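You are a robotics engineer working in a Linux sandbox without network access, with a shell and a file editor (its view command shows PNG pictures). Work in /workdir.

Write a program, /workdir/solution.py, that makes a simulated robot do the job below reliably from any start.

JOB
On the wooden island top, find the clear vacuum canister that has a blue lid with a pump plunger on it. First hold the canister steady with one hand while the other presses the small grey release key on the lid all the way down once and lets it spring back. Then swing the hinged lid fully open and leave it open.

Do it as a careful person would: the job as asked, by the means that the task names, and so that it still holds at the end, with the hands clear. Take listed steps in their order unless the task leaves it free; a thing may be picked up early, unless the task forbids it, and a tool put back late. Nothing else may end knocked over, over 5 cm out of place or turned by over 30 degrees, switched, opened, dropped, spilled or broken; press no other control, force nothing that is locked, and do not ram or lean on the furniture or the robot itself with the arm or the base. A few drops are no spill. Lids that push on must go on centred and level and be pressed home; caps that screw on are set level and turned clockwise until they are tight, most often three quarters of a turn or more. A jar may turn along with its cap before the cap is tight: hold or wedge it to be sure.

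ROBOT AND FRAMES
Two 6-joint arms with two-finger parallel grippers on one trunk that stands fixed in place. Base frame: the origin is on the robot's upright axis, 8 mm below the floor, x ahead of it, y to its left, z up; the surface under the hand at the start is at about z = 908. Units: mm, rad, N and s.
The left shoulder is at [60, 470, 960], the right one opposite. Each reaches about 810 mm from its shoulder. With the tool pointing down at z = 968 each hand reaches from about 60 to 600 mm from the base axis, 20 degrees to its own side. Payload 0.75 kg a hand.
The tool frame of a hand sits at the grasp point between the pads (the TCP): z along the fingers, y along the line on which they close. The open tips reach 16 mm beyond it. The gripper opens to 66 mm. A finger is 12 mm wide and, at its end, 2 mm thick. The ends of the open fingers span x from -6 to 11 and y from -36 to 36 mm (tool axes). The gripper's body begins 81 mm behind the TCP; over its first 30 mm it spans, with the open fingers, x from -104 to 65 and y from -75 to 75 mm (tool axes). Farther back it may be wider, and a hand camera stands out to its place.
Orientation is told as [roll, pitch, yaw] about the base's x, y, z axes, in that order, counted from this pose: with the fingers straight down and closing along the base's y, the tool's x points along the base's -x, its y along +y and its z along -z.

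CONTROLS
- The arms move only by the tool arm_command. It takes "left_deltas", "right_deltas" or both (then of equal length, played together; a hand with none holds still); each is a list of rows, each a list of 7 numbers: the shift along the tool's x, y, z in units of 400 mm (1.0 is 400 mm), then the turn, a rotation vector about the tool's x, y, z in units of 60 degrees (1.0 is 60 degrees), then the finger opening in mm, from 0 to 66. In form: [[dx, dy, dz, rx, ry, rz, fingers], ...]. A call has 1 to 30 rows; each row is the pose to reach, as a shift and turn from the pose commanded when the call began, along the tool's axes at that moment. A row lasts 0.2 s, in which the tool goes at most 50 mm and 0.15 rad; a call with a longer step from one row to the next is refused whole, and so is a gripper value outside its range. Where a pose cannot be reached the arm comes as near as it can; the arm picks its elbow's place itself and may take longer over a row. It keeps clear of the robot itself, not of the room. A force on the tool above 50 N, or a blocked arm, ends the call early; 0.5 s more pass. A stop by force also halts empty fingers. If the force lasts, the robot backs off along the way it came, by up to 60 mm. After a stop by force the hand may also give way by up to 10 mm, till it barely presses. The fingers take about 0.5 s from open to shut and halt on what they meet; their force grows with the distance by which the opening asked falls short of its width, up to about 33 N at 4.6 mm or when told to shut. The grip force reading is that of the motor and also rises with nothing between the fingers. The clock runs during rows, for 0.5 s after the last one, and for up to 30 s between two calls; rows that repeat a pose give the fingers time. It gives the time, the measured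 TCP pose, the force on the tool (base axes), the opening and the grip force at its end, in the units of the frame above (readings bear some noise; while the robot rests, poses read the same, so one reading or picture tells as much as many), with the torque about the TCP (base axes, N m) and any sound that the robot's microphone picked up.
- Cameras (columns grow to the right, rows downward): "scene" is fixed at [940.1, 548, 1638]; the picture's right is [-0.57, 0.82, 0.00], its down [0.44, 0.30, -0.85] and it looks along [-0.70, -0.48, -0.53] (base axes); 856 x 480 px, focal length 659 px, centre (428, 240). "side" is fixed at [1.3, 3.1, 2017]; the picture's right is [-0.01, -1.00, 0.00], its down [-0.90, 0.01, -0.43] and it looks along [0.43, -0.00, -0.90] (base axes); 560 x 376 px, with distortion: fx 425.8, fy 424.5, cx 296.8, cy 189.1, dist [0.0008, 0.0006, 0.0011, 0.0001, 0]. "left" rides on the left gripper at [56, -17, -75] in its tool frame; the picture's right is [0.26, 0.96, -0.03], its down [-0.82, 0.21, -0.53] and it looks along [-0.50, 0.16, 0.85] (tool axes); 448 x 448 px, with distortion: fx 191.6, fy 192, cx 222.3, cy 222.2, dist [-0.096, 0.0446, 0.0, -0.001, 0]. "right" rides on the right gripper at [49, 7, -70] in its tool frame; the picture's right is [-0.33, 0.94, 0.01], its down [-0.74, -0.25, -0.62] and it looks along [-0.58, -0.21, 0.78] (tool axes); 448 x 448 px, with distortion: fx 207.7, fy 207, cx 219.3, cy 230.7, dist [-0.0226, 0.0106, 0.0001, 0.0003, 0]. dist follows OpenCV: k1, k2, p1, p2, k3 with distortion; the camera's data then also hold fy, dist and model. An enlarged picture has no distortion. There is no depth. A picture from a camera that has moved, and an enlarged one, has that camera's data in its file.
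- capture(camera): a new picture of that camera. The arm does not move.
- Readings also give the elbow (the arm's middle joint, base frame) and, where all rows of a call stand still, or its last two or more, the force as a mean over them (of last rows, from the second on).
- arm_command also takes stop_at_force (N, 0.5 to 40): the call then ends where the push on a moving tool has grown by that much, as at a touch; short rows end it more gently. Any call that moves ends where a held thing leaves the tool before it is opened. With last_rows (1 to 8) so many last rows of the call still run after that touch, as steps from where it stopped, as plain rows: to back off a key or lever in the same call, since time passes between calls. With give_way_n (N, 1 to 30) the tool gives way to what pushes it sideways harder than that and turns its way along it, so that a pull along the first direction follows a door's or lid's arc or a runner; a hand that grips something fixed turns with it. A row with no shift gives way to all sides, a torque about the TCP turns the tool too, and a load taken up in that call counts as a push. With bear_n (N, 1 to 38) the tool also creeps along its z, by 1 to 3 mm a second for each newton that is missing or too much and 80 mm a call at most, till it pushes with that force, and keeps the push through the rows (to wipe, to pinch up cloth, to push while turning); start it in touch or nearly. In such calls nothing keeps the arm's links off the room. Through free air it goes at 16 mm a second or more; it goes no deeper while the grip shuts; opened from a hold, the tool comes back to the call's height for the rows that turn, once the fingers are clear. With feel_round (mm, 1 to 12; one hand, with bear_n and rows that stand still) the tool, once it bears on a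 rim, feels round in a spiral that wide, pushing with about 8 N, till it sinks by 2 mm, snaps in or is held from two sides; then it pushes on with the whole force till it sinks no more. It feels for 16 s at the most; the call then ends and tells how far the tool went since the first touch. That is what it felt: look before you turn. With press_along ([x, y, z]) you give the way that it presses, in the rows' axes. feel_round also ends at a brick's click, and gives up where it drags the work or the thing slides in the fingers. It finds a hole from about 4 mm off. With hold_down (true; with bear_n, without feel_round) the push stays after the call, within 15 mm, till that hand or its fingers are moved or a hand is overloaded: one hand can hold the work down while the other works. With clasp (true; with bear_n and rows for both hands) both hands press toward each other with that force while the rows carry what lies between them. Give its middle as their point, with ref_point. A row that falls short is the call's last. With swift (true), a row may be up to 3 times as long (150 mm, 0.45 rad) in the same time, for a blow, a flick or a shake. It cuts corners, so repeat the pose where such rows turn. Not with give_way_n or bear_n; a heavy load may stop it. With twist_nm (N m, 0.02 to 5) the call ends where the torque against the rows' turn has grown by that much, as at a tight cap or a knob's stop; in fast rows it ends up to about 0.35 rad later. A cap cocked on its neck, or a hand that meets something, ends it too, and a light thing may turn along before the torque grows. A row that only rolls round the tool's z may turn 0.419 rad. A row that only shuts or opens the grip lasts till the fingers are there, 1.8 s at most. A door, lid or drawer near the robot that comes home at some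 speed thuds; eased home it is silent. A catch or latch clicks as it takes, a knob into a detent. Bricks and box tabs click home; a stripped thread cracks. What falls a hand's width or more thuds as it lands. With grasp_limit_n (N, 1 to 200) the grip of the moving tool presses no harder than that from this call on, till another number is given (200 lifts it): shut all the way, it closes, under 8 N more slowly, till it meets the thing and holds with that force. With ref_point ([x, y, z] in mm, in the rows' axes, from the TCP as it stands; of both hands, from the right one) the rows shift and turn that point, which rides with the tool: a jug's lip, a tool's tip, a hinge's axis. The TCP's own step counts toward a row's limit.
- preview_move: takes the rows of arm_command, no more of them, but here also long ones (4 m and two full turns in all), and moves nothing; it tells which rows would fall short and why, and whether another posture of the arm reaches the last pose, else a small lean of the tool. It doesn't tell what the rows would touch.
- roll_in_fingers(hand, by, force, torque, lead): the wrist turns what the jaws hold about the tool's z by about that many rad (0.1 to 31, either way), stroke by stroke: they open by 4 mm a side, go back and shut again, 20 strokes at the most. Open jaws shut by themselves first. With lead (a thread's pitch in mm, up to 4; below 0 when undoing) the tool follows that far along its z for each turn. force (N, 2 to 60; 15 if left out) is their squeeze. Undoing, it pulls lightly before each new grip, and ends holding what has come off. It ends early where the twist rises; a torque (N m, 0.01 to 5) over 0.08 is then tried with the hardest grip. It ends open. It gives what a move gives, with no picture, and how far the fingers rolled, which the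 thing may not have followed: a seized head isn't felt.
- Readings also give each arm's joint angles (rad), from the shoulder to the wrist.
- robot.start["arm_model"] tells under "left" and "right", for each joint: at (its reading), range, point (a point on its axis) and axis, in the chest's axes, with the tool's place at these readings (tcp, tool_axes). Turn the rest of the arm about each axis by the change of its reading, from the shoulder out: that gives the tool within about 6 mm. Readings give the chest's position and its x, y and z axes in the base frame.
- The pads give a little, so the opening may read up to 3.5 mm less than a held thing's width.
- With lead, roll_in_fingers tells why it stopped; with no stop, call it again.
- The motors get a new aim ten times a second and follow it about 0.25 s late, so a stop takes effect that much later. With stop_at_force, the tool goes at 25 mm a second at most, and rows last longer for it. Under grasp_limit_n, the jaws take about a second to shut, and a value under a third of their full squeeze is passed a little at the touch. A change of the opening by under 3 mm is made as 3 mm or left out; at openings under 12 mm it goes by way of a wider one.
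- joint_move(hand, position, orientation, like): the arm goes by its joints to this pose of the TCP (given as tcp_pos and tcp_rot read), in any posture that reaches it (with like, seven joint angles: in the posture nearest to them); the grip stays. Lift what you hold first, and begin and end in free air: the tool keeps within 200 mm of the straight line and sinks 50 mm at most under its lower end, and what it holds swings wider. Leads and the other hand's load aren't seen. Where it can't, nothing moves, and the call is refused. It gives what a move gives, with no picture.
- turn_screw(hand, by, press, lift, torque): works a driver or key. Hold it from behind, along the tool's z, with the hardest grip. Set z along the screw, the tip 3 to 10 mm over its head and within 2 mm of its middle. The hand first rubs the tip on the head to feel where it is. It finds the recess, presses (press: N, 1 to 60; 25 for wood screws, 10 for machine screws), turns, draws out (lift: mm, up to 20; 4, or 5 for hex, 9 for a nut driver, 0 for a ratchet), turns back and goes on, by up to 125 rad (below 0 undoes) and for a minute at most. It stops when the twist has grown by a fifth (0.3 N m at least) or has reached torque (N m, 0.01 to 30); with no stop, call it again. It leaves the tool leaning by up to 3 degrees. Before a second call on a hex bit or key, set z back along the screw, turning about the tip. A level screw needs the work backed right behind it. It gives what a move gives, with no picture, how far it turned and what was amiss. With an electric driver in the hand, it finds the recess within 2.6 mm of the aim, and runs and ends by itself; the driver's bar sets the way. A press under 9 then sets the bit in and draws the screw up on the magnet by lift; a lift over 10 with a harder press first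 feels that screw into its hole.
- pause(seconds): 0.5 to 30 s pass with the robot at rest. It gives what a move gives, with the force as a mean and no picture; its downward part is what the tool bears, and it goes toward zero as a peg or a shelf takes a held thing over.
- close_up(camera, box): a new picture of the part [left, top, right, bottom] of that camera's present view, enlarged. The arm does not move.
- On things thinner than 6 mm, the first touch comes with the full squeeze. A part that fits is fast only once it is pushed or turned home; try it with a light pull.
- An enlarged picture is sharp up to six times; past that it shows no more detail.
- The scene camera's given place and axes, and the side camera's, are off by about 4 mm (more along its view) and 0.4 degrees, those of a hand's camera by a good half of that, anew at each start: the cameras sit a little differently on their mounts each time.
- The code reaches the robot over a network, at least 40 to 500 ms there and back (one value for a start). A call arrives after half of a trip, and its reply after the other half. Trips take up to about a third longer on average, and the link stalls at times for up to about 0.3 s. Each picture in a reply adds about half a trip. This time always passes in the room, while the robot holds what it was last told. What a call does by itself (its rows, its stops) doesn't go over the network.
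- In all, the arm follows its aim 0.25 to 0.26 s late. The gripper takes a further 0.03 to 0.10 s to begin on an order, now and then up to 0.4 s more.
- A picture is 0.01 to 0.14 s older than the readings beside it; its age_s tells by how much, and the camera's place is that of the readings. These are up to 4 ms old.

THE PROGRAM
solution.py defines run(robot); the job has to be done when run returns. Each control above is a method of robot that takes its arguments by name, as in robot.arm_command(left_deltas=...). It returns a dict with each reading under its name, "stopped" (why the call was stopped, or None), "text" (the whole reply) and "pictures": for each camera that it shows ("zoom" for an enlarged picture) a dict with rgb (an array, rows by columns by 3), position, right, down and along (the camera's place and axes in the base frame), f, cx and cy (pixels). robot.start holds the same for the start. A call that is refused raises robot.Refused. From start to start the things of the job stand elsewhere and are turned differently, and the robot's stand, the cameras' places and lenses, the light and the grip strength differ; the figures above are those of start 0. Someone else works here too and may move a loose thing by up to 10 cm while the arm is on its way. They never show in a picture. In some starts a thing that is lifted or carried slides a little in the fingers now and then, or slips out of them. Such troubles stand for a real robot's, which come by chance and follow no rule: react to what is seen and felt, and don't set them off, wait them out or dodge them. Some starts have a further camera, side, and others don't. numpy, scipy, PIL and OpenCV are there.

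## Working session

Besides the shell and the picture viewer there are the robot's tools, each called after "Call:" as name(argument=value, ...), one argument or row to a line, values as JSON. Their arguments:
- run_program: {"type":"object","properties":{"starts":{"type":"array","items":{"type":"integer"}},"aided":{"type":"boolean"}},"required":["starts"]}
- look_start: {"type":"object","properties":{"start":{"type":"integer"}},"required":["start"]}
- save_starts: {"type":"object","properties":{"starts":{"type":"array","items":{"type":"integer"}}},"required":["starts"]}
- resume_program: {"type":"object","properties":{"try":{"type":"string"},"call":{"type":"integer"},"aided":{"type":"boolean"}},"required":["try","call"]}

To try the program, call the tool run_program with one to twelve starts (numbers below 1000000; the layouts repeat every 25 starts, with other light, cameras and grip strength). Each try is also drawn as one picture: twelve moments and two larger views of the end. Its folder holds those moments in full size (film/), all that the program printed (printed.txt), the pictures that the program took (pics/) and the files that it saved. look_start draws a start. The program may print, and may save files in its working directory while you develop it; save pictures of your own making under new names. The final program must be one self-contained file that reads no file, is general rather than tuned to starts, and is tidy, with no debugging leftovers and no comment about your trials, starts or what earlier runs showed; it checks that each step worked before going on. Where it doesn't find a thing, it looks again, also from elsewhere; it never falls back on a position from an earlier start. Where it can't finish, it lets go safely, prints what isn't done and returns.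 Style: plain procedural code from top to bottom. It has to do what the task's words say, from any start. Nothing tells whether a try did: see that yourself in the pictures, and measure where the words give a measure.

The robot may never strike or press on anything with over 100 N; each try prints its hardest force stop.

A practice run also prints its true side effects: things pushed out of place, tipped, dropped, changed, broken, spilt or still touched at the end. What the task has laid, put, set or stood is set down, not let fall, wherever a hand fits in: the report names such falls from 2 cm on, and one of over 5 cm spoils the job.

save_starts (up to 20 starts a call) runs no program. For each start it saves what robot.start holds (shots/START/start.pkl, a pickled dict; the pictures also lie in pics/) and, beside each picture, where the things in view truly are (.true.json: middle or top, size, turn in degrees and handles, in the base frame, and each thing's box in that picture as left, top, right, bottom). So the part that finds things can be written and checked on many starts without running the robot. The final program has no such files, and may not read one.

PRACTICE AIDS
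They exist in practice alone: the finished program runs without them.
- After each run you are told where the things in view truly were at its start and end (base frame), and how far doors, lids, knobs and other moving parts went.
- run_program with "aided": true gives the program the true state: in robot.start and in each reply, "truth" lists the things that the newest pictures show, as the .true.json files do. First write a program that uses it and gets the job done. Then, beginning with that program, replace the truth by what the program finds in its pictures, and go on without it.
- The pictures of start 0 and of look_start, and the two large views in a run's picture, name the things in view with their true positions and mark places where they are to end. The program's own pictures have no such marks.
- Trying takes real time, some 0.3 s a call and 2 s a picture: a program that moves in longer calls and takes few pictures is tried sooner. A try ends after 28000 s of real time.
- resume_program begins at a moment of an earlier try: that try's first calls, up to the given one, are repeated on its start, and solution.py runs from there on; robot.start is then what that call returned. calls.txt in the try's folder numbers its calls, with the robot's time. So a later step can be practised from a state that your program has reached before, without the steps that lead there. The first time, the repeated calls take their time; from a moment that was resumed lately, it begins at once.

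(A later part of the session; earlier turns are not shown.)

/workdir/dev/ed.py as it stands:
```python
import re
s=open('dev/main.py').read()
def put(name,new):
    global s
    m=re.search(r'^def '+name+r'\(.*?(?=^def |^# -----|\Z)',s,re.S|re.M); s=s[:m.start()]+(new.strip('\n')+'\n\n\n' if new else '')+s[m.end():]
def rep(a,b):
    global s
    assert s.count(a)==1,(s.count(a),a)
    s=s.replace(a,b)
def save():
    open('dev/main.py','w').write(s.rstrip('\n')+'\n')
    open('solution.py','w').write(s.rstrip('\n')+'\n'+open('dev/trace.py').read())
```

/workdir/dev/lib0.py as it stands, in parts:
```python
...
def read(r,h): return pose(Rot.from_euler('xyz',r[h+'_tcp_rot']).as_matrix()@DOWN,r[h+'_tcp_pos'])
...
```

Call:
run_program(
  starts=[100,101,102,103,104,105,106,107,108,109,110,118],
)

```text
start 100: the program ran to its end; ended at 115 s after 95 calls; force stops 0; side effects: none; picture: runs/041_start100/film.png
truly, at the start (base frame, mm): vacuum canister middle [474.0, 55.0, 948.0], turned -157.0 degrees; vacuum release key middle [412.0, 73.0, 1003.0], slid to -0.0 (shut 0.0, open 3.0); vacuum canister lid middle [471.0, 61.0, 996.0], turned to -0.0 degrees (shut 0.0, open 100.0); kitchen scale tare button middle [543.0, -463.0, 927.0], slid to -0.0 (shut 0.0, open 2.0); green shaker lid middle [596.0, -209.0, 1099.0], turned -92.0 degrees; kitchen scale middle [631.0, -410.0, 917.0], turned -92.0 degrees; orange half middle [568.0, -694.0, 926.0], turned -92.0 degrees; island right drawer middle [455.0, -420.0, 765.0], slid to 0.0 (shut 0.0, open 300.0); green shaker bottle middle [596.0, -209.0, 990.0], turned -92.0 degrees; juice glass middle [676.0, -577.0, 951.0], turned -92.0 degrees
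truly, at the end (base frame, mm): vacuum canister middle [475.0, 55.0, 948.0], turned -157.0 degrees; vacuum release key middle [466.0, -52.0, 1098.0], slid to -0.0 (shut 0.0, open 3.0); vacuum canister lid middle [507.0, -20.0, 1066.0], turned to 99.9 degrees (shut 0.0, open 100.0); kitchen scale tare button middle [543.0, -463.0, 927.0], slid to -0.0 (shut 0.0, open 2.0); green shaker lid middle [596.0, -209.0, 1099.0], turned -92.0 degrees; kitchen scale middle [631.0, -410.0, 917.0], turned -92.0 degrees; orange half middle [568.0, -694.0, 926.0], turned -92.0 degrees; island right drawer middle [455.0, -420.0, 765.0], slid to 0.0 (shut 0.0, open 300.0); green shaker bottle middle [596.0, -209.0, 990.0], turned -92.0 degrees; juice glass middle [676.0, -577.0, 951.0], turned -92.0 degrees
truly, parts that move: vacuum release key slides from 0 (shut) to 3 (open) mm: -0 at the start, -0 to 3 on the way, -0 at the end; vacuum canister lid turns from 0 (shut) to 100 (open) degrees: -0 at the start, -0 to 100 on the way, 99.9 at the end; kitchen scale tare button slides from 0 (shut) to 2 (open) mm: -0 at the start, -0 to -0 on the way, -0 at the end; island right drawer slides from 0 (shut) to 300 (open) mm: 0 at the start, 0 to 0 on the way, 0 at the end; vacuum pump plunger slides from 0 (shut) to 40 (open) mm: -0 at the start, -0 to -0 on the way, -0 at the end; island left drawer slides from 0 (shut) to 300 (open) mm: 0 at the start, 0 to 0 on the way, 0 at the end
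Done: the key was pressed and the lid stands open by 100 degrees.

start 101: the program ran to its end; ended at 121 s after 96 calls; force stops 0; side effects: none; picture: runs/041_start101/film.png
truly, at the start (base frame, mm): vacuum canister middle [442.0, -52.0, 943.0], turned -169.0 degrees; vacuum release key middle [385.0, -23.0, 998.0], slid to -0.0 (shut 0.0, open 3.0); vacuum canister lid middle [441.0, -46.0, 991.0], turned to -0.0 degrees (shut 0.0, open 100.0); kitchen scale tare button middle [519.0, -520.0, 922.0], slid to -0.0 (shut 0.0, open 2.0); green shaker lid middle [588.0, -286.0, 1095.0], turned -120.0 degrees; green shaker bottle middle [588.0, -286.0, 986.0], turned -120.0 degrees; kitchen scale middle [611.0, -475.0, 912.0], turned -96.0 degrees; island right drawer middle [434.0, -471.0, 760.0], slid to 0.0 (shut 0.0, open 300.0); orange half middle [526.0, -752.0, 921.0], turned -96.0 degrees; juice glass middle [643.0, -644.0, 946.0], turned -96.0 degrees; vacuum pump plunger middle [442.0, -52.0, 1090.0], slid to -0.0 (shut 0.0, open 40.0)
truly, at the end (base frame, mm): vacuum canister middle [440.0, -62.0, 943.0], turned -165.0 degrees; vacuum release key middle [416.0, -166.0, 1093.0], slid to -0.0 (shut 0.0, open 3.0); vacuum canister lid middle [461.0, -141.0, 1061.0], turned to 100.0 degrees (shut 0.0, open 100.0); vacuum pump plunger middle [485.0, -235.0, 1038.0], slid to -0.0 (shut 0.0, open 40.0); kitchen scale tare button middle [519.0, -520.0, 922.0], slid to -0.0 (shut 0.0, open 2.0); green shaker lid middle [588.0, -286.0, 1095.0], turned -120.0 degrees; green shaker bottle middle [588.0, -286.0, 986.0], turned -120.0 degrees; kitchen scale middle [611.0, -475.0, 912.0], turned -96.0 degrees; island right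 drawer middle [434.0, -471.0, 760.0], slid to 0.0 (shut 0.0, open 300.0); orange half middle [526.0, -752.0, 921.0], turned -96.0 degrees; juice glass middle [643.0, -644.0, 946.0], turned -96.0 degrees
truly, parts that move: vacuum release key slides from 0 (shut) to 3 (open) mm: -0 at the start, -0 to 3 on the way, -0 at the end; vacuum canister lid turns from 0 (shut) to 100 (open) degrees: -0 at the start, -0 to 100 on the way, 100 at the end; kitchen scale tare button slides from 0 (shut) to 2 (open) mm: -0 at the start, -0 to -0 on the way, -0 at the end; island right drawer slides from 0 (shut) to 300 (open) mm: 0 at the start, 0 to 0 on the way, 0 at the end; vacuum pump plunger slides from 0 (shut) to 40 (open) mm: -0 at the start, -0 to -0 on the way, -0 at the end; island left drawer slides from 0 (shut) to 300 (open) mm: 0 at the start, 0 to 0 on the way, 0 at the end
Done: the key was pressed and the lid stands open by 99 degrees.

start 102: the program ran to its end; ended at 199 s after 175 calls; force stops 0; side effects: none; picture: runs/041_start102/film.png
truly, at the start (base frame, mm): vacuum canister middle [516.0, 55.0, 938.0], turned -121.0 degrees; vacuum release key middle [456.0, 33.0, 993.0], slid to -0.0 (shut 0.0, open 3.0); vacuum canister lid middle [511.0, 58.0, 986.0], turned to -0.0 degrees (shut 0.0, open 100.0); green shaker lid middle [621.0, -321.0, 1090.0], turned -85.0 degrees; green shaker bottle middle [621.0, -321.0, 981.0], turned -85.0 degrees; kitchen scale tare button middle [598.0, -579.0, 917.0], slid to -0.0 (shut 0.0, open 2.0)
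truly, at the end (base frame, mm): vacuum canister middle [525.0, 51.0, 938.0], turned -124.0 degrees; vacuum release key middle [575.0, -43.0, 1088.0], slid to -0.0 (shut 0.0, open 3.0); vacuum canister lid middle [593.0, 6.0, 1056.0], turned to 100.0 degrees (shut 0.0, open 100.0); green shaker lid middle [621.0, -321.0, 1090.0], turned -85.0 degrees; green shaker bottle middle [621.0, -321.0, 981.0], turned -85.0 degrees; kitchen scale tare button middle [598.0, -579.0, 917.0], slid to -0.0 (shut 0.0, open 2.0)
truly, parts that move: vacuum release key slides from 0 (shut) to 3 (open) mm: -0 at the start, -0 to 3 on the way, -0 at the end; vacuum canister lid turns from 0 (shut) to 100 (open) degrees: -0 at the start, -0 to 100 on the way, 100 at the end; kitchen scale tare button slides from 0 (shut) to 2 (open) mm: -0 at the start, -0 to -0 on the way, -0 at the end; vacuum pump plunger slides from 0 (shut) to 40 (open) mm: -0 at the start, -0 to 2.4 on the way, 2.4 at the end; island left drawer slides from 0 (shut) to 300 (open) mm: 0 at the start, 0 to 0 on the way, 0 at the end
The lid is still in its catch, so its lip gets a tap.
Done: the key was pressed and the lid stands open by 100 degrees.

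start 103: the program ran to its end; ended at 197 s after 185 calls; force stops 0; side effects: none; picture: runs/041_start103/film.png
truly, at the start (base frame, mm): vacuum canister middle [481.0, 16.0, 944.0], turned -117.0 degrees; vacuum release key middle [422.0, -10.0, 999.0], slid to -0.0 (shut 0.0, open 3.0); vacuum canister lid middle [475.0, 19.0, 992.0], turned to -0.0 degrees (shut 0.0, open 100.0); green shaker lid middle [603.0, -493.0, 1095.0], turned -90.0 degrees; green shaker bottle middle [603.0, -493.0, 986.0], turned -90.0 degrees; powder scoop middle [603.0, -355.0, 912.0], turned -85.0 degrees; kitchen scale tare button middle [555.0, -748.0, 923.0], slid to -0.0 (shut 0.0, open 2.0)
truly, at the end (base frame, mm): vacuum canister middle [477.0, 16.0, 944.0], turned -117.0 degrees; vacuum release key middle [538.0, -71.0, 1094.0], slid to -0.0 (shut 0.0, open 3.0); vacuum canister lid middle [550.0, -21.0, 1062.0], turned to 100.0 degrees (shut 0.0, open 100.0); green shaker lid middle [603.0, -493.0, 1095.0], turned -90.0 degrees; green shaker bottle middle [603.0, -493.0, 986.0], turned -90.0 degrees; powder scoop middle [603.0, -355.0, 912.0], turned -85.0 degrees; kitchen scale tare button middle [555.0, -748.0, 923.0], slid to -0.0 (shut 0.0, open 2.0)
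truly, parts that move: vacuum release key slides from 0 (shut) to 3 (open) mm: -0 at the start, -0 to 3 on the way, -0 at the end; vacuum canister lid turns from 0 (shut) to 100 (open) degrees: -0 at the start, -0 to 100 on the way, 100 at the end; kitchen scale tare button slides from 0 (shut) to 2 (open) mm: -0 at the start, -0 to -0 on the way, -0 at the end; vacuum pump plunger slides from 0 (shut) to 40 (open) mm: -0 at the start, -0 to -0 on the way, -0 at the end; island left drawer slides from 0 (shut) to 300 (open) mm: 0 at the start, 0 to 0 on the way, 0 at the end
The lid is still in its catch, so its lip gets a tap.
Done: the key was pressed and the lid stands open by 100 degrees.

start 104: the program ran to its end; ended at 192 s after 124 calls; force stops 0; side effects: none; picture: runs/041_start104/film.png
truly, at the start (base frame, mm): vacuum canister middle [500.0, 36.0, 940.0], turned -174.0 degrees; vacuum release key middle [446.0, 71.0, 995.0], slid to -0.0 (shut 0.0, open 3.0); vacuum canister lid middle [499.0, 42.0, 988.0], turned to -0.0 degrees (shut 0.0, open 100.0); green shaker lid middle [660.0, -326.0, 1091.0], turned -84.0 degrees; green shaker bottle middle [660.0, -326.0, 982.0], turned -84.0 degrees; kitchen scale tare button middle [639.0, -584.0, 919.0], slid to -0.0 (shut 0.0, open 2.0)
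truly, at the end (base frame, mm): vacuum canister middle [499.0, 33.0, 940.0], turned -172.0 degrees; vacuum release key middle [463.0, -68.0, 1090.0], slid to -0.0 (shut 0.0, open 3.0); vacuum canister lid middle [510.0, -48.0, 1057.0], turned to 100.0 degrees (shut 0.0, open 100.0); green shaker lid middle [660.0, -326.0, 1091.0], turned -84.0 degrees; vacuum pump plunger middle [524.0, -144.0, 1034.0], slid to -0.0 (shut 0.0, open 40.0); green shaker bottle middle [660.0, -326.0, 982.0], turned -84.0 degrees; kitchen scale tare button middle [639.0, -584.0, 919.0], slid to -0.0 (shut 0.0, open 2.0)
truly, parts that move: vacuum release key slides from 0 (shut) to 3 (open) mm: -0 at the start, -0 to 3 on the way, -0 at the end; vacuum canister lid turns from 0 (shut) to 100 (open) degrees: -0 at the start, -0 to 100 on the way, 100 at the end; kitchen scale tare button slides from 0 (shut) to 2 (open) mm: -0 at the start, -0 to -0 on the way, -0 at the end; vacuum pump plunger slides from 0 (shut) to 40 (open) mm: -0 at the start, -0 to -0 on the way, -0 at the end; island left drawer slides from 0 (shut) to 300 (open) mm: 0 at the start, 0 to 0 on the way, 0 at the end
This step did not work: the lid has slipped off the finger
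Done: the key was pressed and the lid stands open by 100 degrees.

start 105: the program ran to its end; ended at 213 s after 174 calls; force stops 0; side effects: none; picture: runs/041_start105/film.png
truly, at the start (base frame, mm): vacuum canister middle [501.0, 32.0, 933.0], turned -32.0 degrees; vacuum release key middle [523.0, -28.0, 988.0], slid to -0.0 (shut 0.0, open 3.0); vacuum canister lid middle [498.0, 27.0, 981.0], turned to -0.0 degrees (shut 0.0, open 100.0); green shaker lid middle [673.0, -454.0, 1085.0], turned -91.0 degrees; green shaker bottle middle [673.0, -454.0, 976.0], turned -91.0 degrees
truly, at the end (base frame, mm): vacuum canister middle [506.0, 39.0, 933.0], turned -33.0 degrees; vacuum release key middle [599.0, 91.0, 1083.0], slid to -0.0 (shut 0.0, open 3.0); vacuum canister lid middle [551.0, 108.0, 1051.0], turned to 100.0 degrees (shut 0.0, open 100.0); green shaker lid middle [673.0, -454.0, 1085.0], turned -91.0 degrees; green shaker bottle middle [673.0, -454.0, 976.0], turned -91.0 degrees; vacuum pump plunger middle [604.0, 188.0, 1028.0], slid to -0.0 (shut 0.0, open 40.0)
truly, parts that move: vacuum release key slides from 0 (shut) to 3 (open) mm: -0 at the start, -0 to 3 on the way, -0 at the end; vacuum canister lid turns from 0 (shut) to 100 (open) degrees: -0 at the start, -0 to 100 on the way, 100 at the end; vacuum pump plunger slides from 0 (shut) to 40 (open) mm: -0 at the start, -0 to -0 on the way, -0 at the end; island left drawer slides from 0 (shut) to 300 (open) mm: 0 at the start, 0 to 0 on the way, 0 at the end
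The lid is still in its catch, so its lip gets a tap.
Done: the key was pressed and the lid stands open by 99 degrees.

start 106: the program ran to its end; ended at 130 s after 100 calls; force stops 0; side effects: none; picture: runs/041_start106/film.png
truly, at the start (base frame, mm): vacuum canister middle [466.0, 83.0, 931.0], turned -159.0 degrees; vacuum release key middle [405.0, 103.0, 986.0], slid to -0.0 (shut 0.0, open 3.0); vacuum canister lid middle [464.0, 89.0, 979.0], turned to -0.0 degrees (shut 0.0, open 100.0); green shaker lid middle [658.0, -333.0, 1083.0], turned -85.0 degrees; green shaker bottle middle [658.0, -333.0, 974.0], turned -85.0 degrees; vacuum pump plunger middle [466.0, 83.0, 1078.0], slid to -0.0 (shut 0.0, open 40.0); kitchen scale tare button middle [633.0, -591.0, 910.0], slid to -0.0 (shut 0.0, open 2.0)
truly, at the end (base frame, mm): vacuum canister middle [469.0, 78.0, 931.0], turned -159.0 degrees; vacuum release key middle [456.0, -28.0, 1081.0], slid to -0.0 (shut 0.0, open 3.0); vacuum canister lid middle [498.0, 1.0, 1049.0], turned to 99.9 degrees (shut 0.0, open 100.0); green shaker lid middle [658.0, -333.0, 1083.0], turned -85.0 degrees; green shaker bottle middle [658.0, -333.0, 974.0], turned -85.0 degrees; kitchen scale tare button middle [633.0, -591.0, 910.0], slid to -0.0 (shut 0.0, open 2.0)
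truly, parts that move: vacuum release key slides from 0 (shut) to 3 (open) mm: -0 at the start, -0 to 3 on the way, -0 at the end; vacuum canister lid turns from 0 (shut) to 100 (open) degrees: -0 at the start, -0 to 100 on the way, 99.9 at the end; vacuum pump plunger slides from 0 (shut) to 40 (open) mm: -0 at the start, -0 to -0 on the way, -0 at the end; kitchen scale tare button slides from 0 (shut) to 2 (open) mm: -0 at the start, -0 to -0 on the way, -0 at the end; island left drawer slides from 0 (shut) to 300 (open) mm: 0 at the start, 0 to 0 on the way, 0 at the end
Done: the key was pressed and the lid stands open by 100 degrees.

start 107: the program ran to its end; ended at 302 s after 211 calls; force stops 1, the hardest at 50 N; side effects: none; picture: runs/041_start107/film.png
truly, at the start (base frame, mm): vacuum canister middle [470.0, -106.0, 935.0], turned 154.0 degrees; vacuum release key middle [443.0, -48.0, 990.0], slid to -0.0 (shut 0.0, open 3.0); vacuum canister lid middle [472.0, -101.0, 983.0], turned to -0.0 degrees (shut 0.0, open 100.0); green shaker lid middle [580.0, -508.0, 1086.0], turned -96.0 degrees; green shaker bottle middle [580.0, -508.0, 977.0], turned -96.0 degrees; powder scoop middle [594.0, -370.0, 902.0], turned -91.0 degrees; vacuum pump plunger middle [470.0, -106.0, 1082.0], slid to -0.0 (shut 0.0, open 40.0); protein tub lid middle [708.0, -537.0, 1010.0], turned -96.0 degrees
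truly, at the end (base frame, mm): vacuum canister middle [471.0, -98.0, 935.0], turned 155.0 degrees; vacuum release key middle [386.0, -163.0, 1085.0], slid to -0.0 (shut 0.0, open 3.0); vacuum canister lid middle [437.0, -172.0, 1052.0], turned to 100.0 degrees (shut 0.0, open 100.0); vacuum pump plunger middle [396.0, -260.0, 1029.0], slid to -0.0 (shut 0.0, open 40.0); green shaker lid middle [580.0, -508.0, 1086.0], turned -96.0 degrees; green shaker bottle middle [580.0, -508.0, 977.0], turned -96.0 degrees; powder scoop middle [594.0, -370.0, 902.0], turned -91.0 degrees; protein tub lid middle [708.0, -537.0, 1010.0], turned -96.0 degrees
truly, parts that move: vacuum release key slides from 0 (shut) to 3 (open) mm: -0 at the start, -0 to 3 on the way, -0 at the end; vacuum canister lid turns from 0 (shut) to 100 (open) degrees: -0 at the start, -0 to 100 on the way, 100 at the end; vacuum pump plunger slides from 0 (shut) to 40 (open) mm: -0 at the start, -0 to -0 on the way, -0 at the end; island left drawer slides from 0 (shut) to 300 (open) mm: 0 at the start, 0 to 0 on the way, 0 at the end
This step did not work: the left hand could not feel the weight of the lid
This step did not work: stopped in row 3 (left hand): the force on the tool passed its limit at 50 N (the readings are from after the stop); the commanded pose is now the measured one
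The lid is still in its catch, so its lip gets a tap.
The lid is still in its catch, so its lip gets a tap.
This step did not work: the lid has slipped off the finger
Done: the key was pressed and the lid stands open by 100 degrees.

start 108: the program ran to its end; ended at 256 s after 211 calls; force stops 0; side effects: none; picture: runs/041_start108/film.png
truly, at the start (base frame, mm): vacuum canister middle [474.0, -54.0, 933.0], turned 171.0 degrees; vacuum release key middle [431.0, -6.0, 988.0], slid to -0.0 (shut 0.0, open 3.0); vacuum canister lid middle [475.0, -48.0, 981.0], turned to -0.0 degrees (shut 0.0, open 100.0); green shaker lid middle [694.0, -409.0, 1084.0], turned -87.0 degrees; green shaker bottle middle [694.0, -409.0, 975.0], turned -87.0 degrees
truly, at the end (base frame, mm): vacuum canister middle [474.0, -54.0, 933.0], turned 172.0 degrees; vacuum release key middle [411.0, -140.0, 1083.0], slid to -0.0 (shut 0.0, open 3.0); vacuum canister lid middle [462.0, -135.0, 1050.0], turned to 100.0 degrees (shut 0.0, open 100.0); vacuum pump plunger middle [448.0, -231.0, 1027.0], slid to -0.0 (shut 0.0, open 40.0); green shaker lid middle [694.0, -409.0, 1084.0], turned -87.0 degrees; green shaker bottle middle [694.0, -409.0, 975.0], turned -87.0 degrees
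truly, parts that move: vacuum release key slides from 0 (shut) to 3 (open) mm: -0 at the start, -0 to 3 on the way, -0 at the end; vacuum canister lid turns from 0 (shut) to 100 (open) degrees: -0 at the start, -0 to 100 on the way, 100 at the end; vacuum pump plunger slides from 0 (shut) to 40 (open) mm: -0 at the start, -0 to -0 on the way, -0 at the end; island left drawer slides from 0 (shut) to 300 (open) mm: 0 at the start, 0 to 0 on the way, 0 at the end
The lid is still in its catch, so its lip gets a tap.
The lid is still in its catch, so its lip gets a tap.
Done: the key was pressed and the lid stands open by 99 degrees.

start 109: the program ran to its end; ended at 240 s after 166 calls; force stops 0; side effects: none; picture: runs/041_start109/film.png
truly, at the start (base frame, mm): vacuum canister middle [436.0, -33.0, 939.0], turned -29.0 degrees; vacuum release key middle [460.0, -92.0, 994.0], slid to -0.0 (shut 0.0, open 3.0); vacuum canister lid middle [433.0, -38.0, 987.0], turned to -0.0 degrees (shut 0.0, open 100.0); green shaker lid middle [692.0, -602.0, 1090.0], turned -88.0 degrees; green shaker bottle middle [692.0, -602.0, 981.0], turned -88.0 degrees
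truly, at the end (base frame, mm): vacuum canister middle [437.0, -26.0, 939.0], turned -31.0 degrees; vacuum release key middle [529.0, 29.0, 1089.0], slid to -0.0 (shut 0.0, open 3.0); vacuum canister lid middle [479.0, 44.0, 1056.0], turned to 100.0 degrees (shut 0.0, open 100.0); green shaker lid middle [692.0, -602.0, 1090.0], turned -88.0 degrees; vacuum pump plunger middle [530.0, 126.0, 1033.0], slid to -0.0 (shut 0.0, open 40.0); green shaker bottle middle [692.0, -602.0, 981.0], turned -88.0 degrees
truly, parts that move: vacuum release key slides from 0 (shut) to 3 (open) mm: -0 at the start, -0 to 3 on the way, -0 at the end; vacuum canister lid turns from 0 (shut) to 100 (open) degrees: -0 at the start, -0 to 100 on the way, 100 at the end; vacuum pump plunger slides from 0 (shut) to 40 (open) mm: -0 at the start, -0 to -0 on the way, -0 at the end; island left drawer slides from 0 (shut) to 300 (open) mm: 0 at the start, 0 to 0 on the way, 0 at the end
The lid is still in its catch, so its lip gets a tap.
Done: the key was pressed and the lid stands open by 100 degrees.

start 110: the program ran to its end; ended at 271 s after 202 calls; force stops 0; side effects: none; picture: runs/041_start110/film.png
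truly, at the start (base frame, mm): vacuum canister middle [515.0, 23.0, 938.0], turned -161.0 degrees; vacuum release key middle [454.0, 44.0, 993.0], slid to -0.0 (shut 0.0, open 3.0); vacuum canister lid middle [513.0, 29.0, 986.0], turned to -0.0 degrees (shut 0.0, open 100.0); green shaker lid middle [564.0, -323.0, 1090.0], turned -96.0 degrees; kitchen scale tare button middle [491.0, -572.0, 917.0], slid to -0.0 (shut 0.0, open 2.0); green shaker bottle middle [564.0, -323.0, 981.0], turned -96.0 degrees; kitchen scale middle [583.0, -526.0, 907.0], turned -96.0 degrees; island right drawer middle [406.0, -522.0, 756.0], slid to 0.0 (shut 0.0, open 300.0); protein tub lid middle [692.0, -352.0, 1014.0], turned -96.0 degrees; juice glass middle [615.0, -695.0, 941.0], turned -96.0 degrees
truly, at the end (base frame, mm): vacuum canister middle [522.0, 14.0, 938.0], turned -162.0 degrees; vacuum release key middle [504.0, -92.0, 1088.0], slid to -0.0 (shut 0.0, open 3.0); vacuum canister lid middle [547.0, -64.0, 1056.0], turned to 100.0 degrees (shut 0.0, open 100.0); green shaker lid middle [564.0, -323.0, 1090.0], turned -96.0 degrees; kitchen scale tare button middle [491.0, -572.0, 917.0], slid to -0.0 (shut 0.0, open 2.0); green shaker bottle middle [564.0, -323.0, 981.0], turned -96.0 degrees; kitchen scale middle [583.0, -526.0, 907.0], turned -96.0 degrees; island right drawer middle [406.0, -522.0, 756.0], slid to 0.0 (shut 0.0, open 300.0); protein tub lid middle [692.0, -352.0, 1014.0], turned -96.0 degrees; vacuum pump plunger middle [577.0, -156.0, 1033.0], slid to -0.0 (shut 0.0, open 40.0)
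truly, parts that move: vacuum release key slides from 0 (shut) to 3 (open) mm: -0 at the start, -0 to 3 on the way, -0 at the end; vacuum canister lid turns from 0 (shut) to 100 (open) degrees: -0 at the start, -0 to 100 on the way, 100 at the end; kitchen scale tare button slides from 0 (shut) to 2 (open) mm: -0 at the start, -0 to -0 on the way, -0 at the end; island right drawer slides from 0 (shut) to 300 (open) mm: 0 at the start, 0 to 0 on the way, 0 at the end; vacuum pump plunger slides from 0 (shut) to 40 (open) mm: -0 at the start, -0 to -0 on the way, -0 at the end; island left drawer slides from 0 (shut) to 300 (open) mm: 0 at the start, 0 to 0 on the way, 0 at the end
The lid is still in its catch, so its lip gets a tap.
The lid is still in its catch, so its lip gets a tap.
Done: the key was pressed and the lid stands open by 100 degrees.

start 118: the program ran to its end; ended at 123 s after 100 calls; force stops 0; side effects: none; picture: runs/041_start118/film.png
truly, at the start (base frame, mm): vacuum canister middle [529.0, 207.0, 935.0], turned 13.0 degrees; vacuum release key middle [586.0, 179.0, 990.0], slid to -0.0 (shut 0.0, open 3.0); vacuum canister lid middle [530.0, 201.0, 983.0], turned to -0.0 degrees (shut 0.0, open 100.0); vacuum pump plunger middle [529.0, 207.0, 1082.0], slid to -0.0 (shut 0.0, open 40.0)
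truly, at the end (base frame, mm): vacuum canister middle [527.0, 211.0, 935.0], turned 11.0 degrees; vacuum release key middle [558.0, 313.0, 1085.0], slid to -0.0 (shut 0.0, open 3.0); vacuum canister lid middle [511.0, 291.0, 1053.0], turned to 100.0 degrees (shut 0.0, open 100.0); vacuum pump plunger middle [493.0, 386.0, 1030.0], slid to -0.0 (shut 0.0, open 40.0)
truly, parts that move: vacuum release key slides from 0 (shut) to 3 (open) mm: -0 at the start, -0 to 3 on the way, -0 at the end; vacuum canister lid turns from 0 (shut) to 100 (open) degrees: -0 at the start, -0 to 100 on the way, 100 at the end; vacuum pump plunger slides from 0 (shut) to 40 (open) mm: -0 at the start, -0 to -0 on the way, -0 at the end; island left drawer slides from 0 (shut) to 300 (open) mm: 0 at the start, 0 to 0 on the way, 0 at the end
Done: the key was pressed and the lid stands open by 100 degrees.
```

View /workdir/runs/041_start102/film.png

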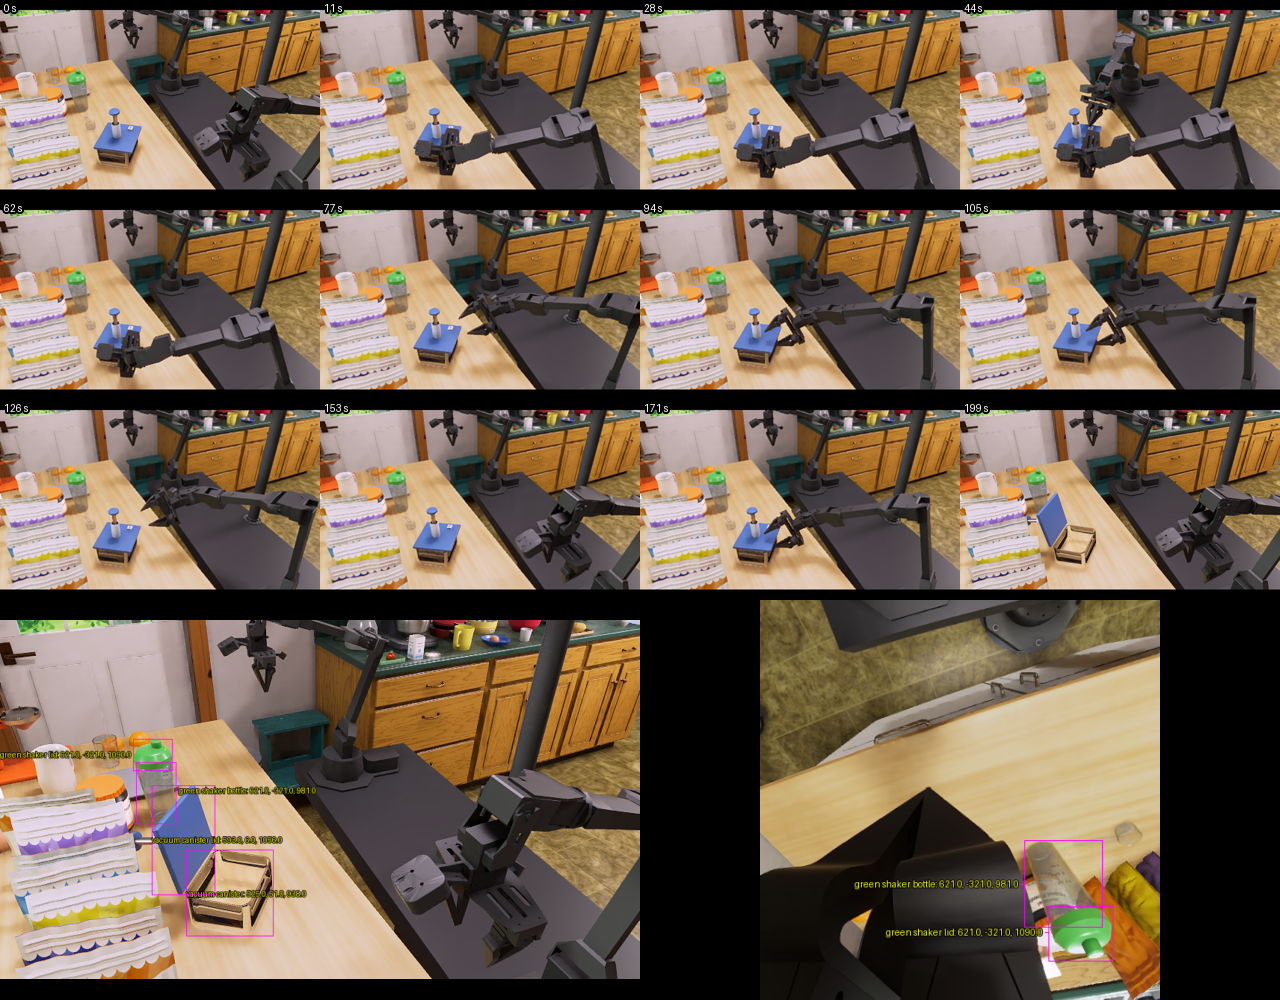

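```bash
cd /workdir && cp dev/main.py dev/main_v041.py && ls runs/041_start107 && head -c 1200 runs/041_start107/calls.txt; ls runs/041_start107/pics | grep png | tr '\n' ' '; ls runs/041_start104/pics | grep png | tr '\n' ' '; grep -c PLUNGER runs/0[23]*/trace.txt | grep -v ":0"
```

```text
calls.txt
film
film.png
pics
printed.txt
solution.py
1 0.2 s capture
2 0.7 s close_up
3 1.2 s capture
4 1.7 s close_up
5 2.2 s close_up
6 2.7 s close_up
7 8.2 s arm_command
8 9.2 s arm_command
9 9.6 s capture
10 12.7 s arm_command
11 12.9 s capture
12 14.9 s arm_command
13 15.9 s arm_command
14 16.9 s arm_command
15 17.9 s arm_command
16 18.9 s arm_command
17 19.9 s arm_command
18 20.9 s arm_command
19 21.9 s arm_command
20 22.9 s arm_command
21 23.9 s arm_command
22 24.9 s arm_command
23 25.9 s arm_command
24 26.9 s arm_command
25 27.9 s arm_command
26 28.9 s arm_command
27 36.1 s arm_command
28 40.5 s arm_command
29 41.7 s arm_command
30 41.9 s capture
31 44.7 s arm_command
32 45.0 s capture
33 47.0 s arm_command
34 48.1 s arm_command
35 49.0 s arm_command
36 50.0 s arm_command
37 51.0 s arm_command
38 52.0 s arm_command
39 53.0 s arm_command
40 54.0 s arm_command
41 54.9 s arm_command
42 55.9 s arm_command
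43 56.9 s arm_command
44 57.9 s arm_command
45 58.9 s arm_command
46 59.9 s arm_command
47 60.9 s arm_command
48 61.9 s arm_command
49 62.9 s arm_command
50 63.9 s arm_command
51 64.9 s arm_command
52 66.8 s arm_command
53 68.7 s arm_command
54 70.7 s arm_command
55 75.1 s arm_command
56 77.0 s arm_command
57 78.8 s arm_command
000_left.png 000_right.png 000_scene.png 000_side.png 001_scene.png 002_zoom.png 003_side.png 004_zoom.png 005_zoom.png 006_zoom.png 010_right.png 012_right.png 036_left.png 038_left.png 073_zoom.png 074_zoom.png 078_left.png 082_left.png 130_zoom.png 131_zoom.png 135_left.png 137_left.png 155_zoom.png 156_zoom.png 160_left.png 163_left.png 181_zoom.png 182_zoom.png 186_left.png 188_left.png 214_zoom.png 215_zoom.png 217_zoom.png 218_zoom.png 222_zoom.png 223_zoom.png 227_left.png 229_left.png 238_zoom.png 239_zoom.png 244_zoom.png 245_zoom.png 000_left.png 000_right.png 000_scene.png 000_side.png 001_scene.png 002_zoom.png 003_side.png 004_zoom.png 005_zoom.png 006_zoom.png 007_zoom.png 008_zoom.png 012_right.png 018_right.png 042_left.png 046_left.png 080_zoom.png 081_zoom.png 085_left.png 089_left.png 118_zoom.png 119_zoom.png 122_zoom.png 123_zoom.png 127_zoom.png 128_zoom.png 132_left.png 134_left.png 142_zoom.png 143_zoom.png 149_zoom.png 151_zoom.png 
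```

```bash
cd /workdir && python3 -c "
exec(open('dev/ed.py').read());save()"
```

```text
(no output)
```

Call:
run_program(
  starts=[102,104,107],
  aided=true,
)

```text
start 102: the program ran to its end; ended at 197 s after 175 calls; force stops 0; side effects: none; picture: runs/042_start102/film.png
truly, at the start (base frame, mm): vacuum canister middle [516.0, 55.0, 938.0], turned -121.0 degrees; vacuum release key middle [456.0, 33.0, 993.0], slid to -0.0 (shut 0.0, open 3.0); vacuum canister lid middle [511.0, 58.0, 986.0], turned to -0.0 degrees (shut 0.0, open 100.0); green shaker lid middle [621.0, -321.0, 1090.0], turned -85.0 degrees; green shaker bottle middle [621.0, -321.0, 981.0], turned -85.0 degrees; kitchen scale tare button middle [598.0, -579.0, 917.0], slid to -0.0 (shut 0.0, open 2.0)
truly, at the end (base frame, mm): vacuum canister middle [530.0, 44.0, 938.0], turned -123.0 degrees; vacuum release key middle [582.0, -50.0, 1088.0], slid to -0.0 (shut 0.0, open 3.0); vacuum canister lid middle [598.0, -1.0, 1056.0], turned to 100.0 degrees (shut 0.0, open 100.0); green shaker lid middle [621.0, -321.0, 1090.0], turned -85.0 degrees; kitchen scale tare button middle [598.0, -579.0, 917.0], slid to -0.0 (shut 0.0, open 2.0); green shaker bottle middle [621.0, -321.0, 981.0], turned -85.0 degrees
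truly, parts that move: vacuum release key slides from 0 (shut) to 3 (open) mm: -0 at the start, -0 to 3 on the way, -0 at the end; vacuum canister lid turns from 0 (shut) to 100 (open) degrees: -0 at the start, -0 to 100 on the way, 100 at the end; kitchen scale tare button slides from 0 (shut) to 2 (open) mm: -0 at the start, -0 to -0 on the way, -0 at the end; vacuum pump plunger slides from 0 (shut) to 40 (open) mm: -0 at the start, -0 to 0.5 on the way, -0 at the end; island left drawer slides from 0 (shut) to 300 (open) mm: 0 at the start, 0 to 0 on the way, 0 at the end
The lid is still in its catch, so its lip gets a tap.
Done: the key was pressed and the lid stands open by 100 degrees.

start 104: the program ran to its end; ended at 187 s after 121 calls; force stops 0; side effects: none; picture: runs/042_start104/film.png
truly, at the start (base frame, mm): vacuum canister middle [500.0, 36.0, 940.0], turned -174.0 degrees; vacuum release key middle [446.0, 71.0, 995.0], slid to -0.0 (shut 0.0, open 3.0); vacuum canister lid middle [499.0, 42.0, 988.0], turned to -0.0 degrees (shut 0.0, open 100.0); green shaker lid middle [660.0, -326.0, 1091.0], turned -84.0 degrees; green shaker bottle middle [660.0, -326.0, 982.0], turned -84.0 degrees; kitchen scale tare button middle [639.0, -584.0, 919.0], slid to -0.0 (shut 0.0, open 2.0)
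truly, at the end (base frame, mm): vacuum canister middle [499.0, 35.0, 940.0], turned -173.0 degrees; vacuum release key middle [461.0, -65.0, 1090.0], slid to -0.0 (shut 0.0, open 3.0); vacuum canister lid middle [509.0, -47.0, 1057.0], turned to 100.0 degrees (shut 0.0, open 100.0); green shaker lid middle [660.0, -326.0, 1091.0], turned -84.0 degrees; vacuum pump plunger middle [521.0, -142.0, 1034.0], slid to -0.0 (shut 0.0, open 40.0); green shaker bottle middle [660.0, -326.0, 982.0], turned -84.0 degrees; kitchen scale tare button middle [639.0, -584.0, 919.0], slid to -0.0 (shut 0.0, open 2.0)
truly, parts that move: vacuum release key slides from 0 (shut) to 3 (open) mm: -0 at the start, -0 to 3 on the way, -0 at the end; vacuum canister lid turns from 0 (shut) to 100 (open) degrees: -0 at the start, -0 to 100 on the way, 100 at the end; kitchen scale tare button slides from 0 (shut) to 2 (open) mm: -0 at the start, -0 to -0 on the way, -0 at the end; vacuum pump plunger slides from 0 (shut) to 40 (open) mm: -0 at the start, -0 to -0 on the way, -0 at the end; island left drawer slides from 0 (shut) to 300 (open) mm: 0 at the start, 0 to 0 on the way, 0 at the end
This step did not work: the lid has slipped off the finger
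Done: the key was pressed and the lid stands open by 100 degrees.

start 107: the program ran to its end; ended at 357 s after 260 calls; force stops 0; side effects: none; picture: runs/042_start107/film.png
truly, at the start (base frame, mm): vacuum canister middle [470.0, -106.0, 935.0], turned 154.0 degrees; vacuum release key middle [443.0, -48.0, 990.0], slid to -0.0 (shut 0.0, open 3.0); vacuum canister lid middle [472.0, -101.0, 983.0], turned to -0.0 degrees (shut 0.0, open 100.0); green shaker lid middle [580.0, -508.0, 1086.0], turned -96.0 degrees; green shaker bottle middle [580.0, -508.0, 977.0], turned -96.0 degrees; powder scoop middle [594.0, -370.0, 902.0], turned -91.0 degrees; vacuum pump plunger middle [470.0, -106.0, 1082.0], slid to -0.0 (shut 0.0, open 40.0); protein tub lid middle [708.0, -537.0, 1010.0], turned -96.0 degrees
truly, at the end (base frame, mm): vacuum canister middle [476.0, -100.0, 935.0], turned 153.0 degrees; vacuum release key middle [389.0, -161.0, 1085.0], slid to -0.0 (shut 0.0, open 3.0); vacuum canister lid middle [439.0, -173.0, 1052.0], turned to 100.0 degrees (shut 0.0, open 100.0); vacuum pump plunger middle [395.0, -259.0, 1029.0], slid to -0.0 (shut 0.0, open 40.0); green shaker lid middle [580.0, -508.0, 1086.0], turned -96.0 degrees; green shaker bottle middle [580.0, -508.0, 977.0], turned -96.0 degrees; powder scoop middle [594.0, -370.0, 902.0], turned -91.0 degrees; protein tub lid middle [708.0, -537.0, 1010.0], turned -96.0 degrees
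truly, parts that move: vacuum release key slides from 0 (shut) to 3 (open) mm: -0 at the start, -0 to 3 on the way, -0 at the end; vacuum canister lid turns from 0 (shut) to 100 (open) degrees: -0 at the start, -0 to 100 on the way, 100 at the end; vacuum pump plunger slides from 0 (shut) to 40 (open) mm: -0 at the start, -0 to -0 on the way, -0 at the end; island left drawer slides from 0 (shut) to 300 (open) mm: 0 at the start, 0 to 0 on the way, 0 at the end
The lid is still in its catch, so its lip gets a tap.
The lid is still in its catch, so its lip gets a tap.
The lid is still in its catch, so its lip gets a tap.
Done: the key was pressed and the lid stands open by 100 degrees.
```

```bash
cd /workdir && echo 102; tail -14 runs/042_start102/trace.txt | cut -c1-190; echo 104; grep -n -A3 "weigh_lip\|carry_\|plan_lift\|sight" runs/042_start104/trace.txt | tail -48 | cut -c1-190
```

```text
102
175.8 l weigh_<swing_ 1 [ 20.8 -67.6  83.2] [ 21.  -49.7 146.4] F [ -3   2 -10] op 65.7 0.3 key -0.0 lid 3.5 [525.0, 49.0, 938.0] -123.0 0  
176.5 l weigh_<swing_ 1 [ 20.9 -67.5  85.5] [ 21.1 -49.6 148.7] F [ -2   1 -10] op 65.7 0.0 key -0.0 lid 4.4 [525.0, 49.0, 938.0] -123.0 0  
177.3 l weigh_<swing_ 1 [ 20.8 -67.9  89.3] [ 20.9 -49.9 152.5] F [ -1   0 -10] op 65.7 1.3 key -0.0 lid 5.8 [525.0, 49.0, 938.0] -123.0 0  
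178.1 l weigh_<swing_ 1 [ 21.  -67.6  93. ] [ 21.  -49.7 156.2] F [ -2   0 -10] op 65.7 0.4 key -0.0 lid 7.3 [525.0, 49.0, 938.0] -123.0 0  
## weigh_lip 0.75 [0.83, 0.85] ('true', 7.3, [525.0, 49.0, 938.0], -123.0, 0)
180.1 l carry_<swing_ 7 [ 21.  -57.5 138.1] [ 21.  -44.7 202.5] F [-2  2 -9] op 65.7 1.1 key -0.0 lid 25.8 [525.0, 49.0, 938.0] -123.0 0  
## measure_lid [(array([527.7,  50.6, 909.5]), -123.5), 25.52] [0.95, 0.96] ('true', 25.8, [525.0, 49.0, 938.0], -123.0, 0)
185.7 l carry_<swing_ 23 [ 19.3  56.3 215.4] [ 18.9  57.1 281. ] F [-14  16  -3] op 65.7 0.0 key -0.0 lid 88.0 [525.0, 49.0, 938.0] -123.0 0  
## measure_lid [(array([529.8,  61.7, 898.8]), -123.4), 87.97] [0.86, 0.79] ('true', 88.0, [525.0, 49.0, 938.0], -123.0, 0)
188.0 l carry_<swing_ 7 [ 22.5  88.8 206.7] [ 22.4  88.5 272.1] F [-18  19  -3] op 65.4 0.2 key -0.0 lid 100.0 [529.0, 44.0, 938.0] -123.0 0 PLUNGER 
189.4 l carry_<swing_ 4 [ 17.6  55.1 191.4] [ 18.6  58.8 257. ] F [ 15 -20   0] op 65.7 0.0 key -0.0 lid 100.0 [530.0, 44.0, 938.0] -123.0 0  
191.0 l clear_ 5 [ 34.3 -10.5 242.1] [ 34.9  -7.  307.7] F [ 12 -16   2] op 65.7 0.0 key -0.0 lid 100.0 [530.0, 44.0, 938.0] -123.0 0  
196.4 l swing_<clear_ 24 [-253.9 -444.1  233.9] [-199.2 -407.7  236.1] F [12 -1 10] op 65.7 0.0 key -0.0 lid 100.0 [530.0, 44.0, 938.0] -123.0 0  
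## measure_lid [(array([530.2,  45.4, 911.3]), -123.0), 99.73] [0.84, 0.94] ('true', 100.0, [530.0, 44.0, 938.0], -123.0, 0)
104
12-22.1 r settle<come_n 1 [19.2 72.5 70.8] [ 19.9  33.1 110.6] F [-8 -6 -2] op 56.0 0.0 key -0.0 lid -0.0 [500.0, 36.0, 940.0] -174.0 0  
13-23.2 r settle<come_n 1 [18.  73.5 70.2] [ 18.3  33.9 109.8] F [ 1 -2  3] op 56.0 0.0 key -0.0 lid -0.0 [500.0, 36.0, 940.0] -174.0 0  
14-24.4 r settle<come_n 1 [21.5 70.7 68.4] [ 21.4  31.3 108.2] F [6 4 3] op 56.0 0.0 key -0.0 lid -0.0 [500.0, 36.0, 940.0] -174.0 0  
--
29:  sight left 8 0.86 E [ -3.8 -13.8  -5.2] [-4.  -0.   2.4]
30-49.0 l settle<come_n 7 [ 48.9 -36.8 128.4] F [ 1 -1  8] op 0.0 22.6 key -0.0 lid -0.0 [500.0, 36.0, 940.0] -174.0 0  
31-50.1 l settle<come_n 1 [ 48.3 -36.6 116.3] F [-10   7  -3] op 0.0 23.1 key -0.0 lid -0.0 [500.0, 36.0, 940.0] -174.0 0  
32:  sight left 9 0.72 E [ -8.8 -12.   -6.7] [-4.2  0.4  3.4]
33-52.8 l settle<come_n 1 [ 47.7 -36.7 117.9] F [-17  12  -7] op 0.0 22.9 key -0.0 lid -0.0 [500.0, 36.0, 940.0] -174.0 0  
34-53.9 l lower<touch_ 1 [ 47.5 -36.3 115.5] F [ 3 -2  8] op 0.0 21.7 key -0.0 lid -0.0 [500.0, 36.0, 940.0] -174.0 0  
35-55.1 l lower<touch_ 1 [ 47.1 -37.1 111.6] F [ 4 -3  7] op 0.0 22.4 key -0.0 lid -0.0 [500.0, 36.0, 940.0] -174.0 0  
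--
58:## plan_lift [1.78, 'left', (20, 25, 0, 0, 0, -20)] [0.95, 0.7] ('true', -0.0, [500.0, 36.0, 940.0], -174.0, 0)
59-97.6 l swing_<come_n 15 [  20.7 -124.7  144.2] [ 21.1 -96.2 203.4] F [ 2 -1  6] op 65.6 0.0 key -0.0 lid -0.0 [500.0, 36.0, 940.0] -174.0 0  
60-98.9 l settle<come_n 1 [  18.4 -125.   144.8] [ 17.9 -97.4 204.3] F [10 -4  3] op 65.6 0.0 key -0.0 lid -0.0 [500.0, 36.0, 940.0] -174.0 0  
61:  sight left 12 0.85 E [-12.9 -13.1 -27.5] [-4.6 -0.1  1.9]
62-102.3 l settle<come_n 5 [ 19.2 -95.3  71.4] [ 19.4 -67.8 131. ] F [ 3 -1  6] op 65.6 0.1 key -0.0 lid -0.0 [500.0, 36.0, 940.0] -174.0 0  
63-103.4 l settle<come_n 1 [ 20.  -96.2  68.9] [ 20.1 -68.4 128.4] F [ 2 -2  5] op 65.6 0.1 key -0.0 lid -0.0 [500.0, 36.0, 940.0] -174.0 0  
64:  sight left 13 0.85 E [-17.  -15.1 -28.4] [-4.7  1.1  1.8]
65-106.0 l settle<come_n 1 [ 21.3 -96.9  66.6] [ 21. -69. 126.] F [1 0 0] op 65.6 0.1 key -0.0 lid -0.0 [500.0, 36.0, 940.0] -174.0 0  
66-107.3 l settle<reach_ 1 [ 17.9 -92.1  62.1] [ 17.9 -64.5 121.6] F [3 0 6] op 65.6 0.0 key -0.0 lid -0.0 [500.0, 36.0, 940.0] -174.0 0  
67-108.6 l settle<reach_ 2 [ 20.6 -72.2  58.8] [ 20.7 -44.5 118.2] F [-15   8   0] op 65.6 0.0 key -0.0 lid -0.0 [500.0, 36.0, 940.0] -174.0 0  
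--
87:## weigh_lip 1.0 [0.85, 0.85] ('true', 6.3, [500.0, 37.0, 940.0], -174.0, 0)
88:133.3 l carry_<swing_ 8 [ 19.  -57.3 136.2] [ 19.3 -29.4 195.7] F [  2   0 -10] op 65.7 0.8 key -0.0 lid 27.5 [500.0, 37.0, 940.0] -174.0 0  
89-## measure_lid [(array([492.2,  28.7, 896.1]), -174.1), 27.06] [0.96, 0.75] ('true', 27.5, [500.0, 37.0, 940.0], -174.0, 0)
90:139.9 l carry_<swing_ 22 [ 21.8  55.2 221.8] [ 23.   82.4 281.5] F [-15  14  -7] op 65.6 0.0 key -0.0 lid 68.4 [500.0, 37.0, 940.0] -174.0 0  
91-## measure_lid [(array([494.1,  29.8, 894.3]), -174.4), 67.7] [0.91, 0.19] ('true', 68.4, [500.0, 37.0, 940.0], -174.0, 0)
92-143.4 l clear_ 6 [ 41.6   1.3 278.2] [ 42.1  29.2 337.6] F [  0   0 -10] op 65.6 0.1 key -0.0 lid 67.6 [500.0, 37.0, 940.0] -174.0 0  
93-149.2 l swing_<clear_ 24 [ 142.8 -493.7  249.1] [ 149.9 -428.5  251.4] F [11 -1  7] op 65.6 0.0 key -0.0 lid 67.6 [500.0, 37.0, 940.0] -174.0 0  
--
95:## plan_lift [2.13, 'left', (20, 15, 0, 0, 15, 0)] [0.96, 0.57] ('true', 67.6, [500.0, 37.0, 940.0], -174.0, 0)
96-157.0 l swing_<come_n 24 [ 24.  -50.6 240.7] [ 24.5 -43.9 306. ] F [-16   8  -4] op 65.6 0.1 key -0.0 lid 67.6 [500.0, 37.0, 940.0] -174.0 0  
97-158.2 l settle<come_n 1 [ 18.3 -52.6 246.1] [ 18.3 -47.1 311.5] F [-15   8  -4] op 65.6 0.1 key -0.0 lid 67.6 [500.0, 37.0, 940.0] -174.0 0  
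98:  sight left 20 0.97 E [-14.  -18.1 -28.5] [-4.7  1.2  1.5]
99-160.7 l settle<come_n 4 [ 18.9 -15.1 188.4] [ 18.6  -9.  253.8] F [-1  1  4] op 65.6 0.1 key -0.0 lid 67.6 [500.0, 37.0, 940.0] -174.0 0  
100:  sight left 21 0.96 E [-17.9 -21.4 -29.4] [-4.9  1.7  1.6]
101-162.5 l settle<come_n 1 [ 20.5 -14.9 188.1] [ 20.5  -9.5 253.5] F [-4  0 -2] op 65.6 0.1 key -0.0 lid 67.6 [500.0, 37.0, 940.0] -174.0 0  
102-164.1 l settle<reach_ 3 [ 18.8  -8.6 204.1] [ 18.3  -2.3 269.4] F [-2  2 -8] op 65.6 0.0 key -0.0 lid 67.6 [500.0, 37.0, 940.0] -174.0 0  
103-165.3 l settle<reach_ 1 [ 19.2  -8.6 208.8] [ 18.9  -2.6 274.1] F [-1 -2 -9] op 65.6 0.0 key -0.0 lid 67.6 [500.0, 37.0, 940.0] -174.0 0  
--
107:172.5 l carry_<swing_ 9 [ 18.6  60.3 207.5] [ 18.1  61.8 273.1] F [-18  13  -4] op 65.6 0.0 key -0.0 lid 89.7 [500.0, 37.0, 940.0] -174.0 0  
108-## measure_lid [(array([497.1,  34. , 889.2]), -174.0), 89.22] [0.9, 0.87] ('true', 89.7, [500.0, 37.0, 940.0], -174.0, 0)
109:176.0 l carry_<swing_ 6 [ 18.8  84.9 205.2] [ 19.1  84.9 270.6] F [-20  17  -4] op 65.5 0.1 key -0.0 lid 100.0 [499.0, 35.0, 940.0] -173.0 0  
110:177.5 l carry_<swing_ 3 [ 20.1  56.3 189.2] [ 19.   59.8 254.7] F [ 20 -15   0] op 65.6 0.2 key -0.0 lid 100.0 [499.0, 35.0, 940.0] -173.0 0  
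111-179.4 l clear_ 5 [ 20.2 -10.6 239.2] [ 19.2  -7.5 304.8] F [ 4 -4 -6] op 65.6 0.1 key -0.0 lid 100.0 [499.0, 35.0, 940.0] -173.0 0  
112-185.2 l swing_<clear_ 24 [ 148.4 -493.9  250.9] [ 155.1 -428.6  252.5] F [13  0 10] op 65.6 0.1 key -0.0 lid 100.0 [499.0, 35.0, 940.0] -173.0 0  
113-## measure_lid [(array([499.3,  37.7, 901.6]), -173.0), 100.04] [0.7, 0.93] ('true', 100.0, [499.0, 35.0, 940.0], -173.0, 0)
```

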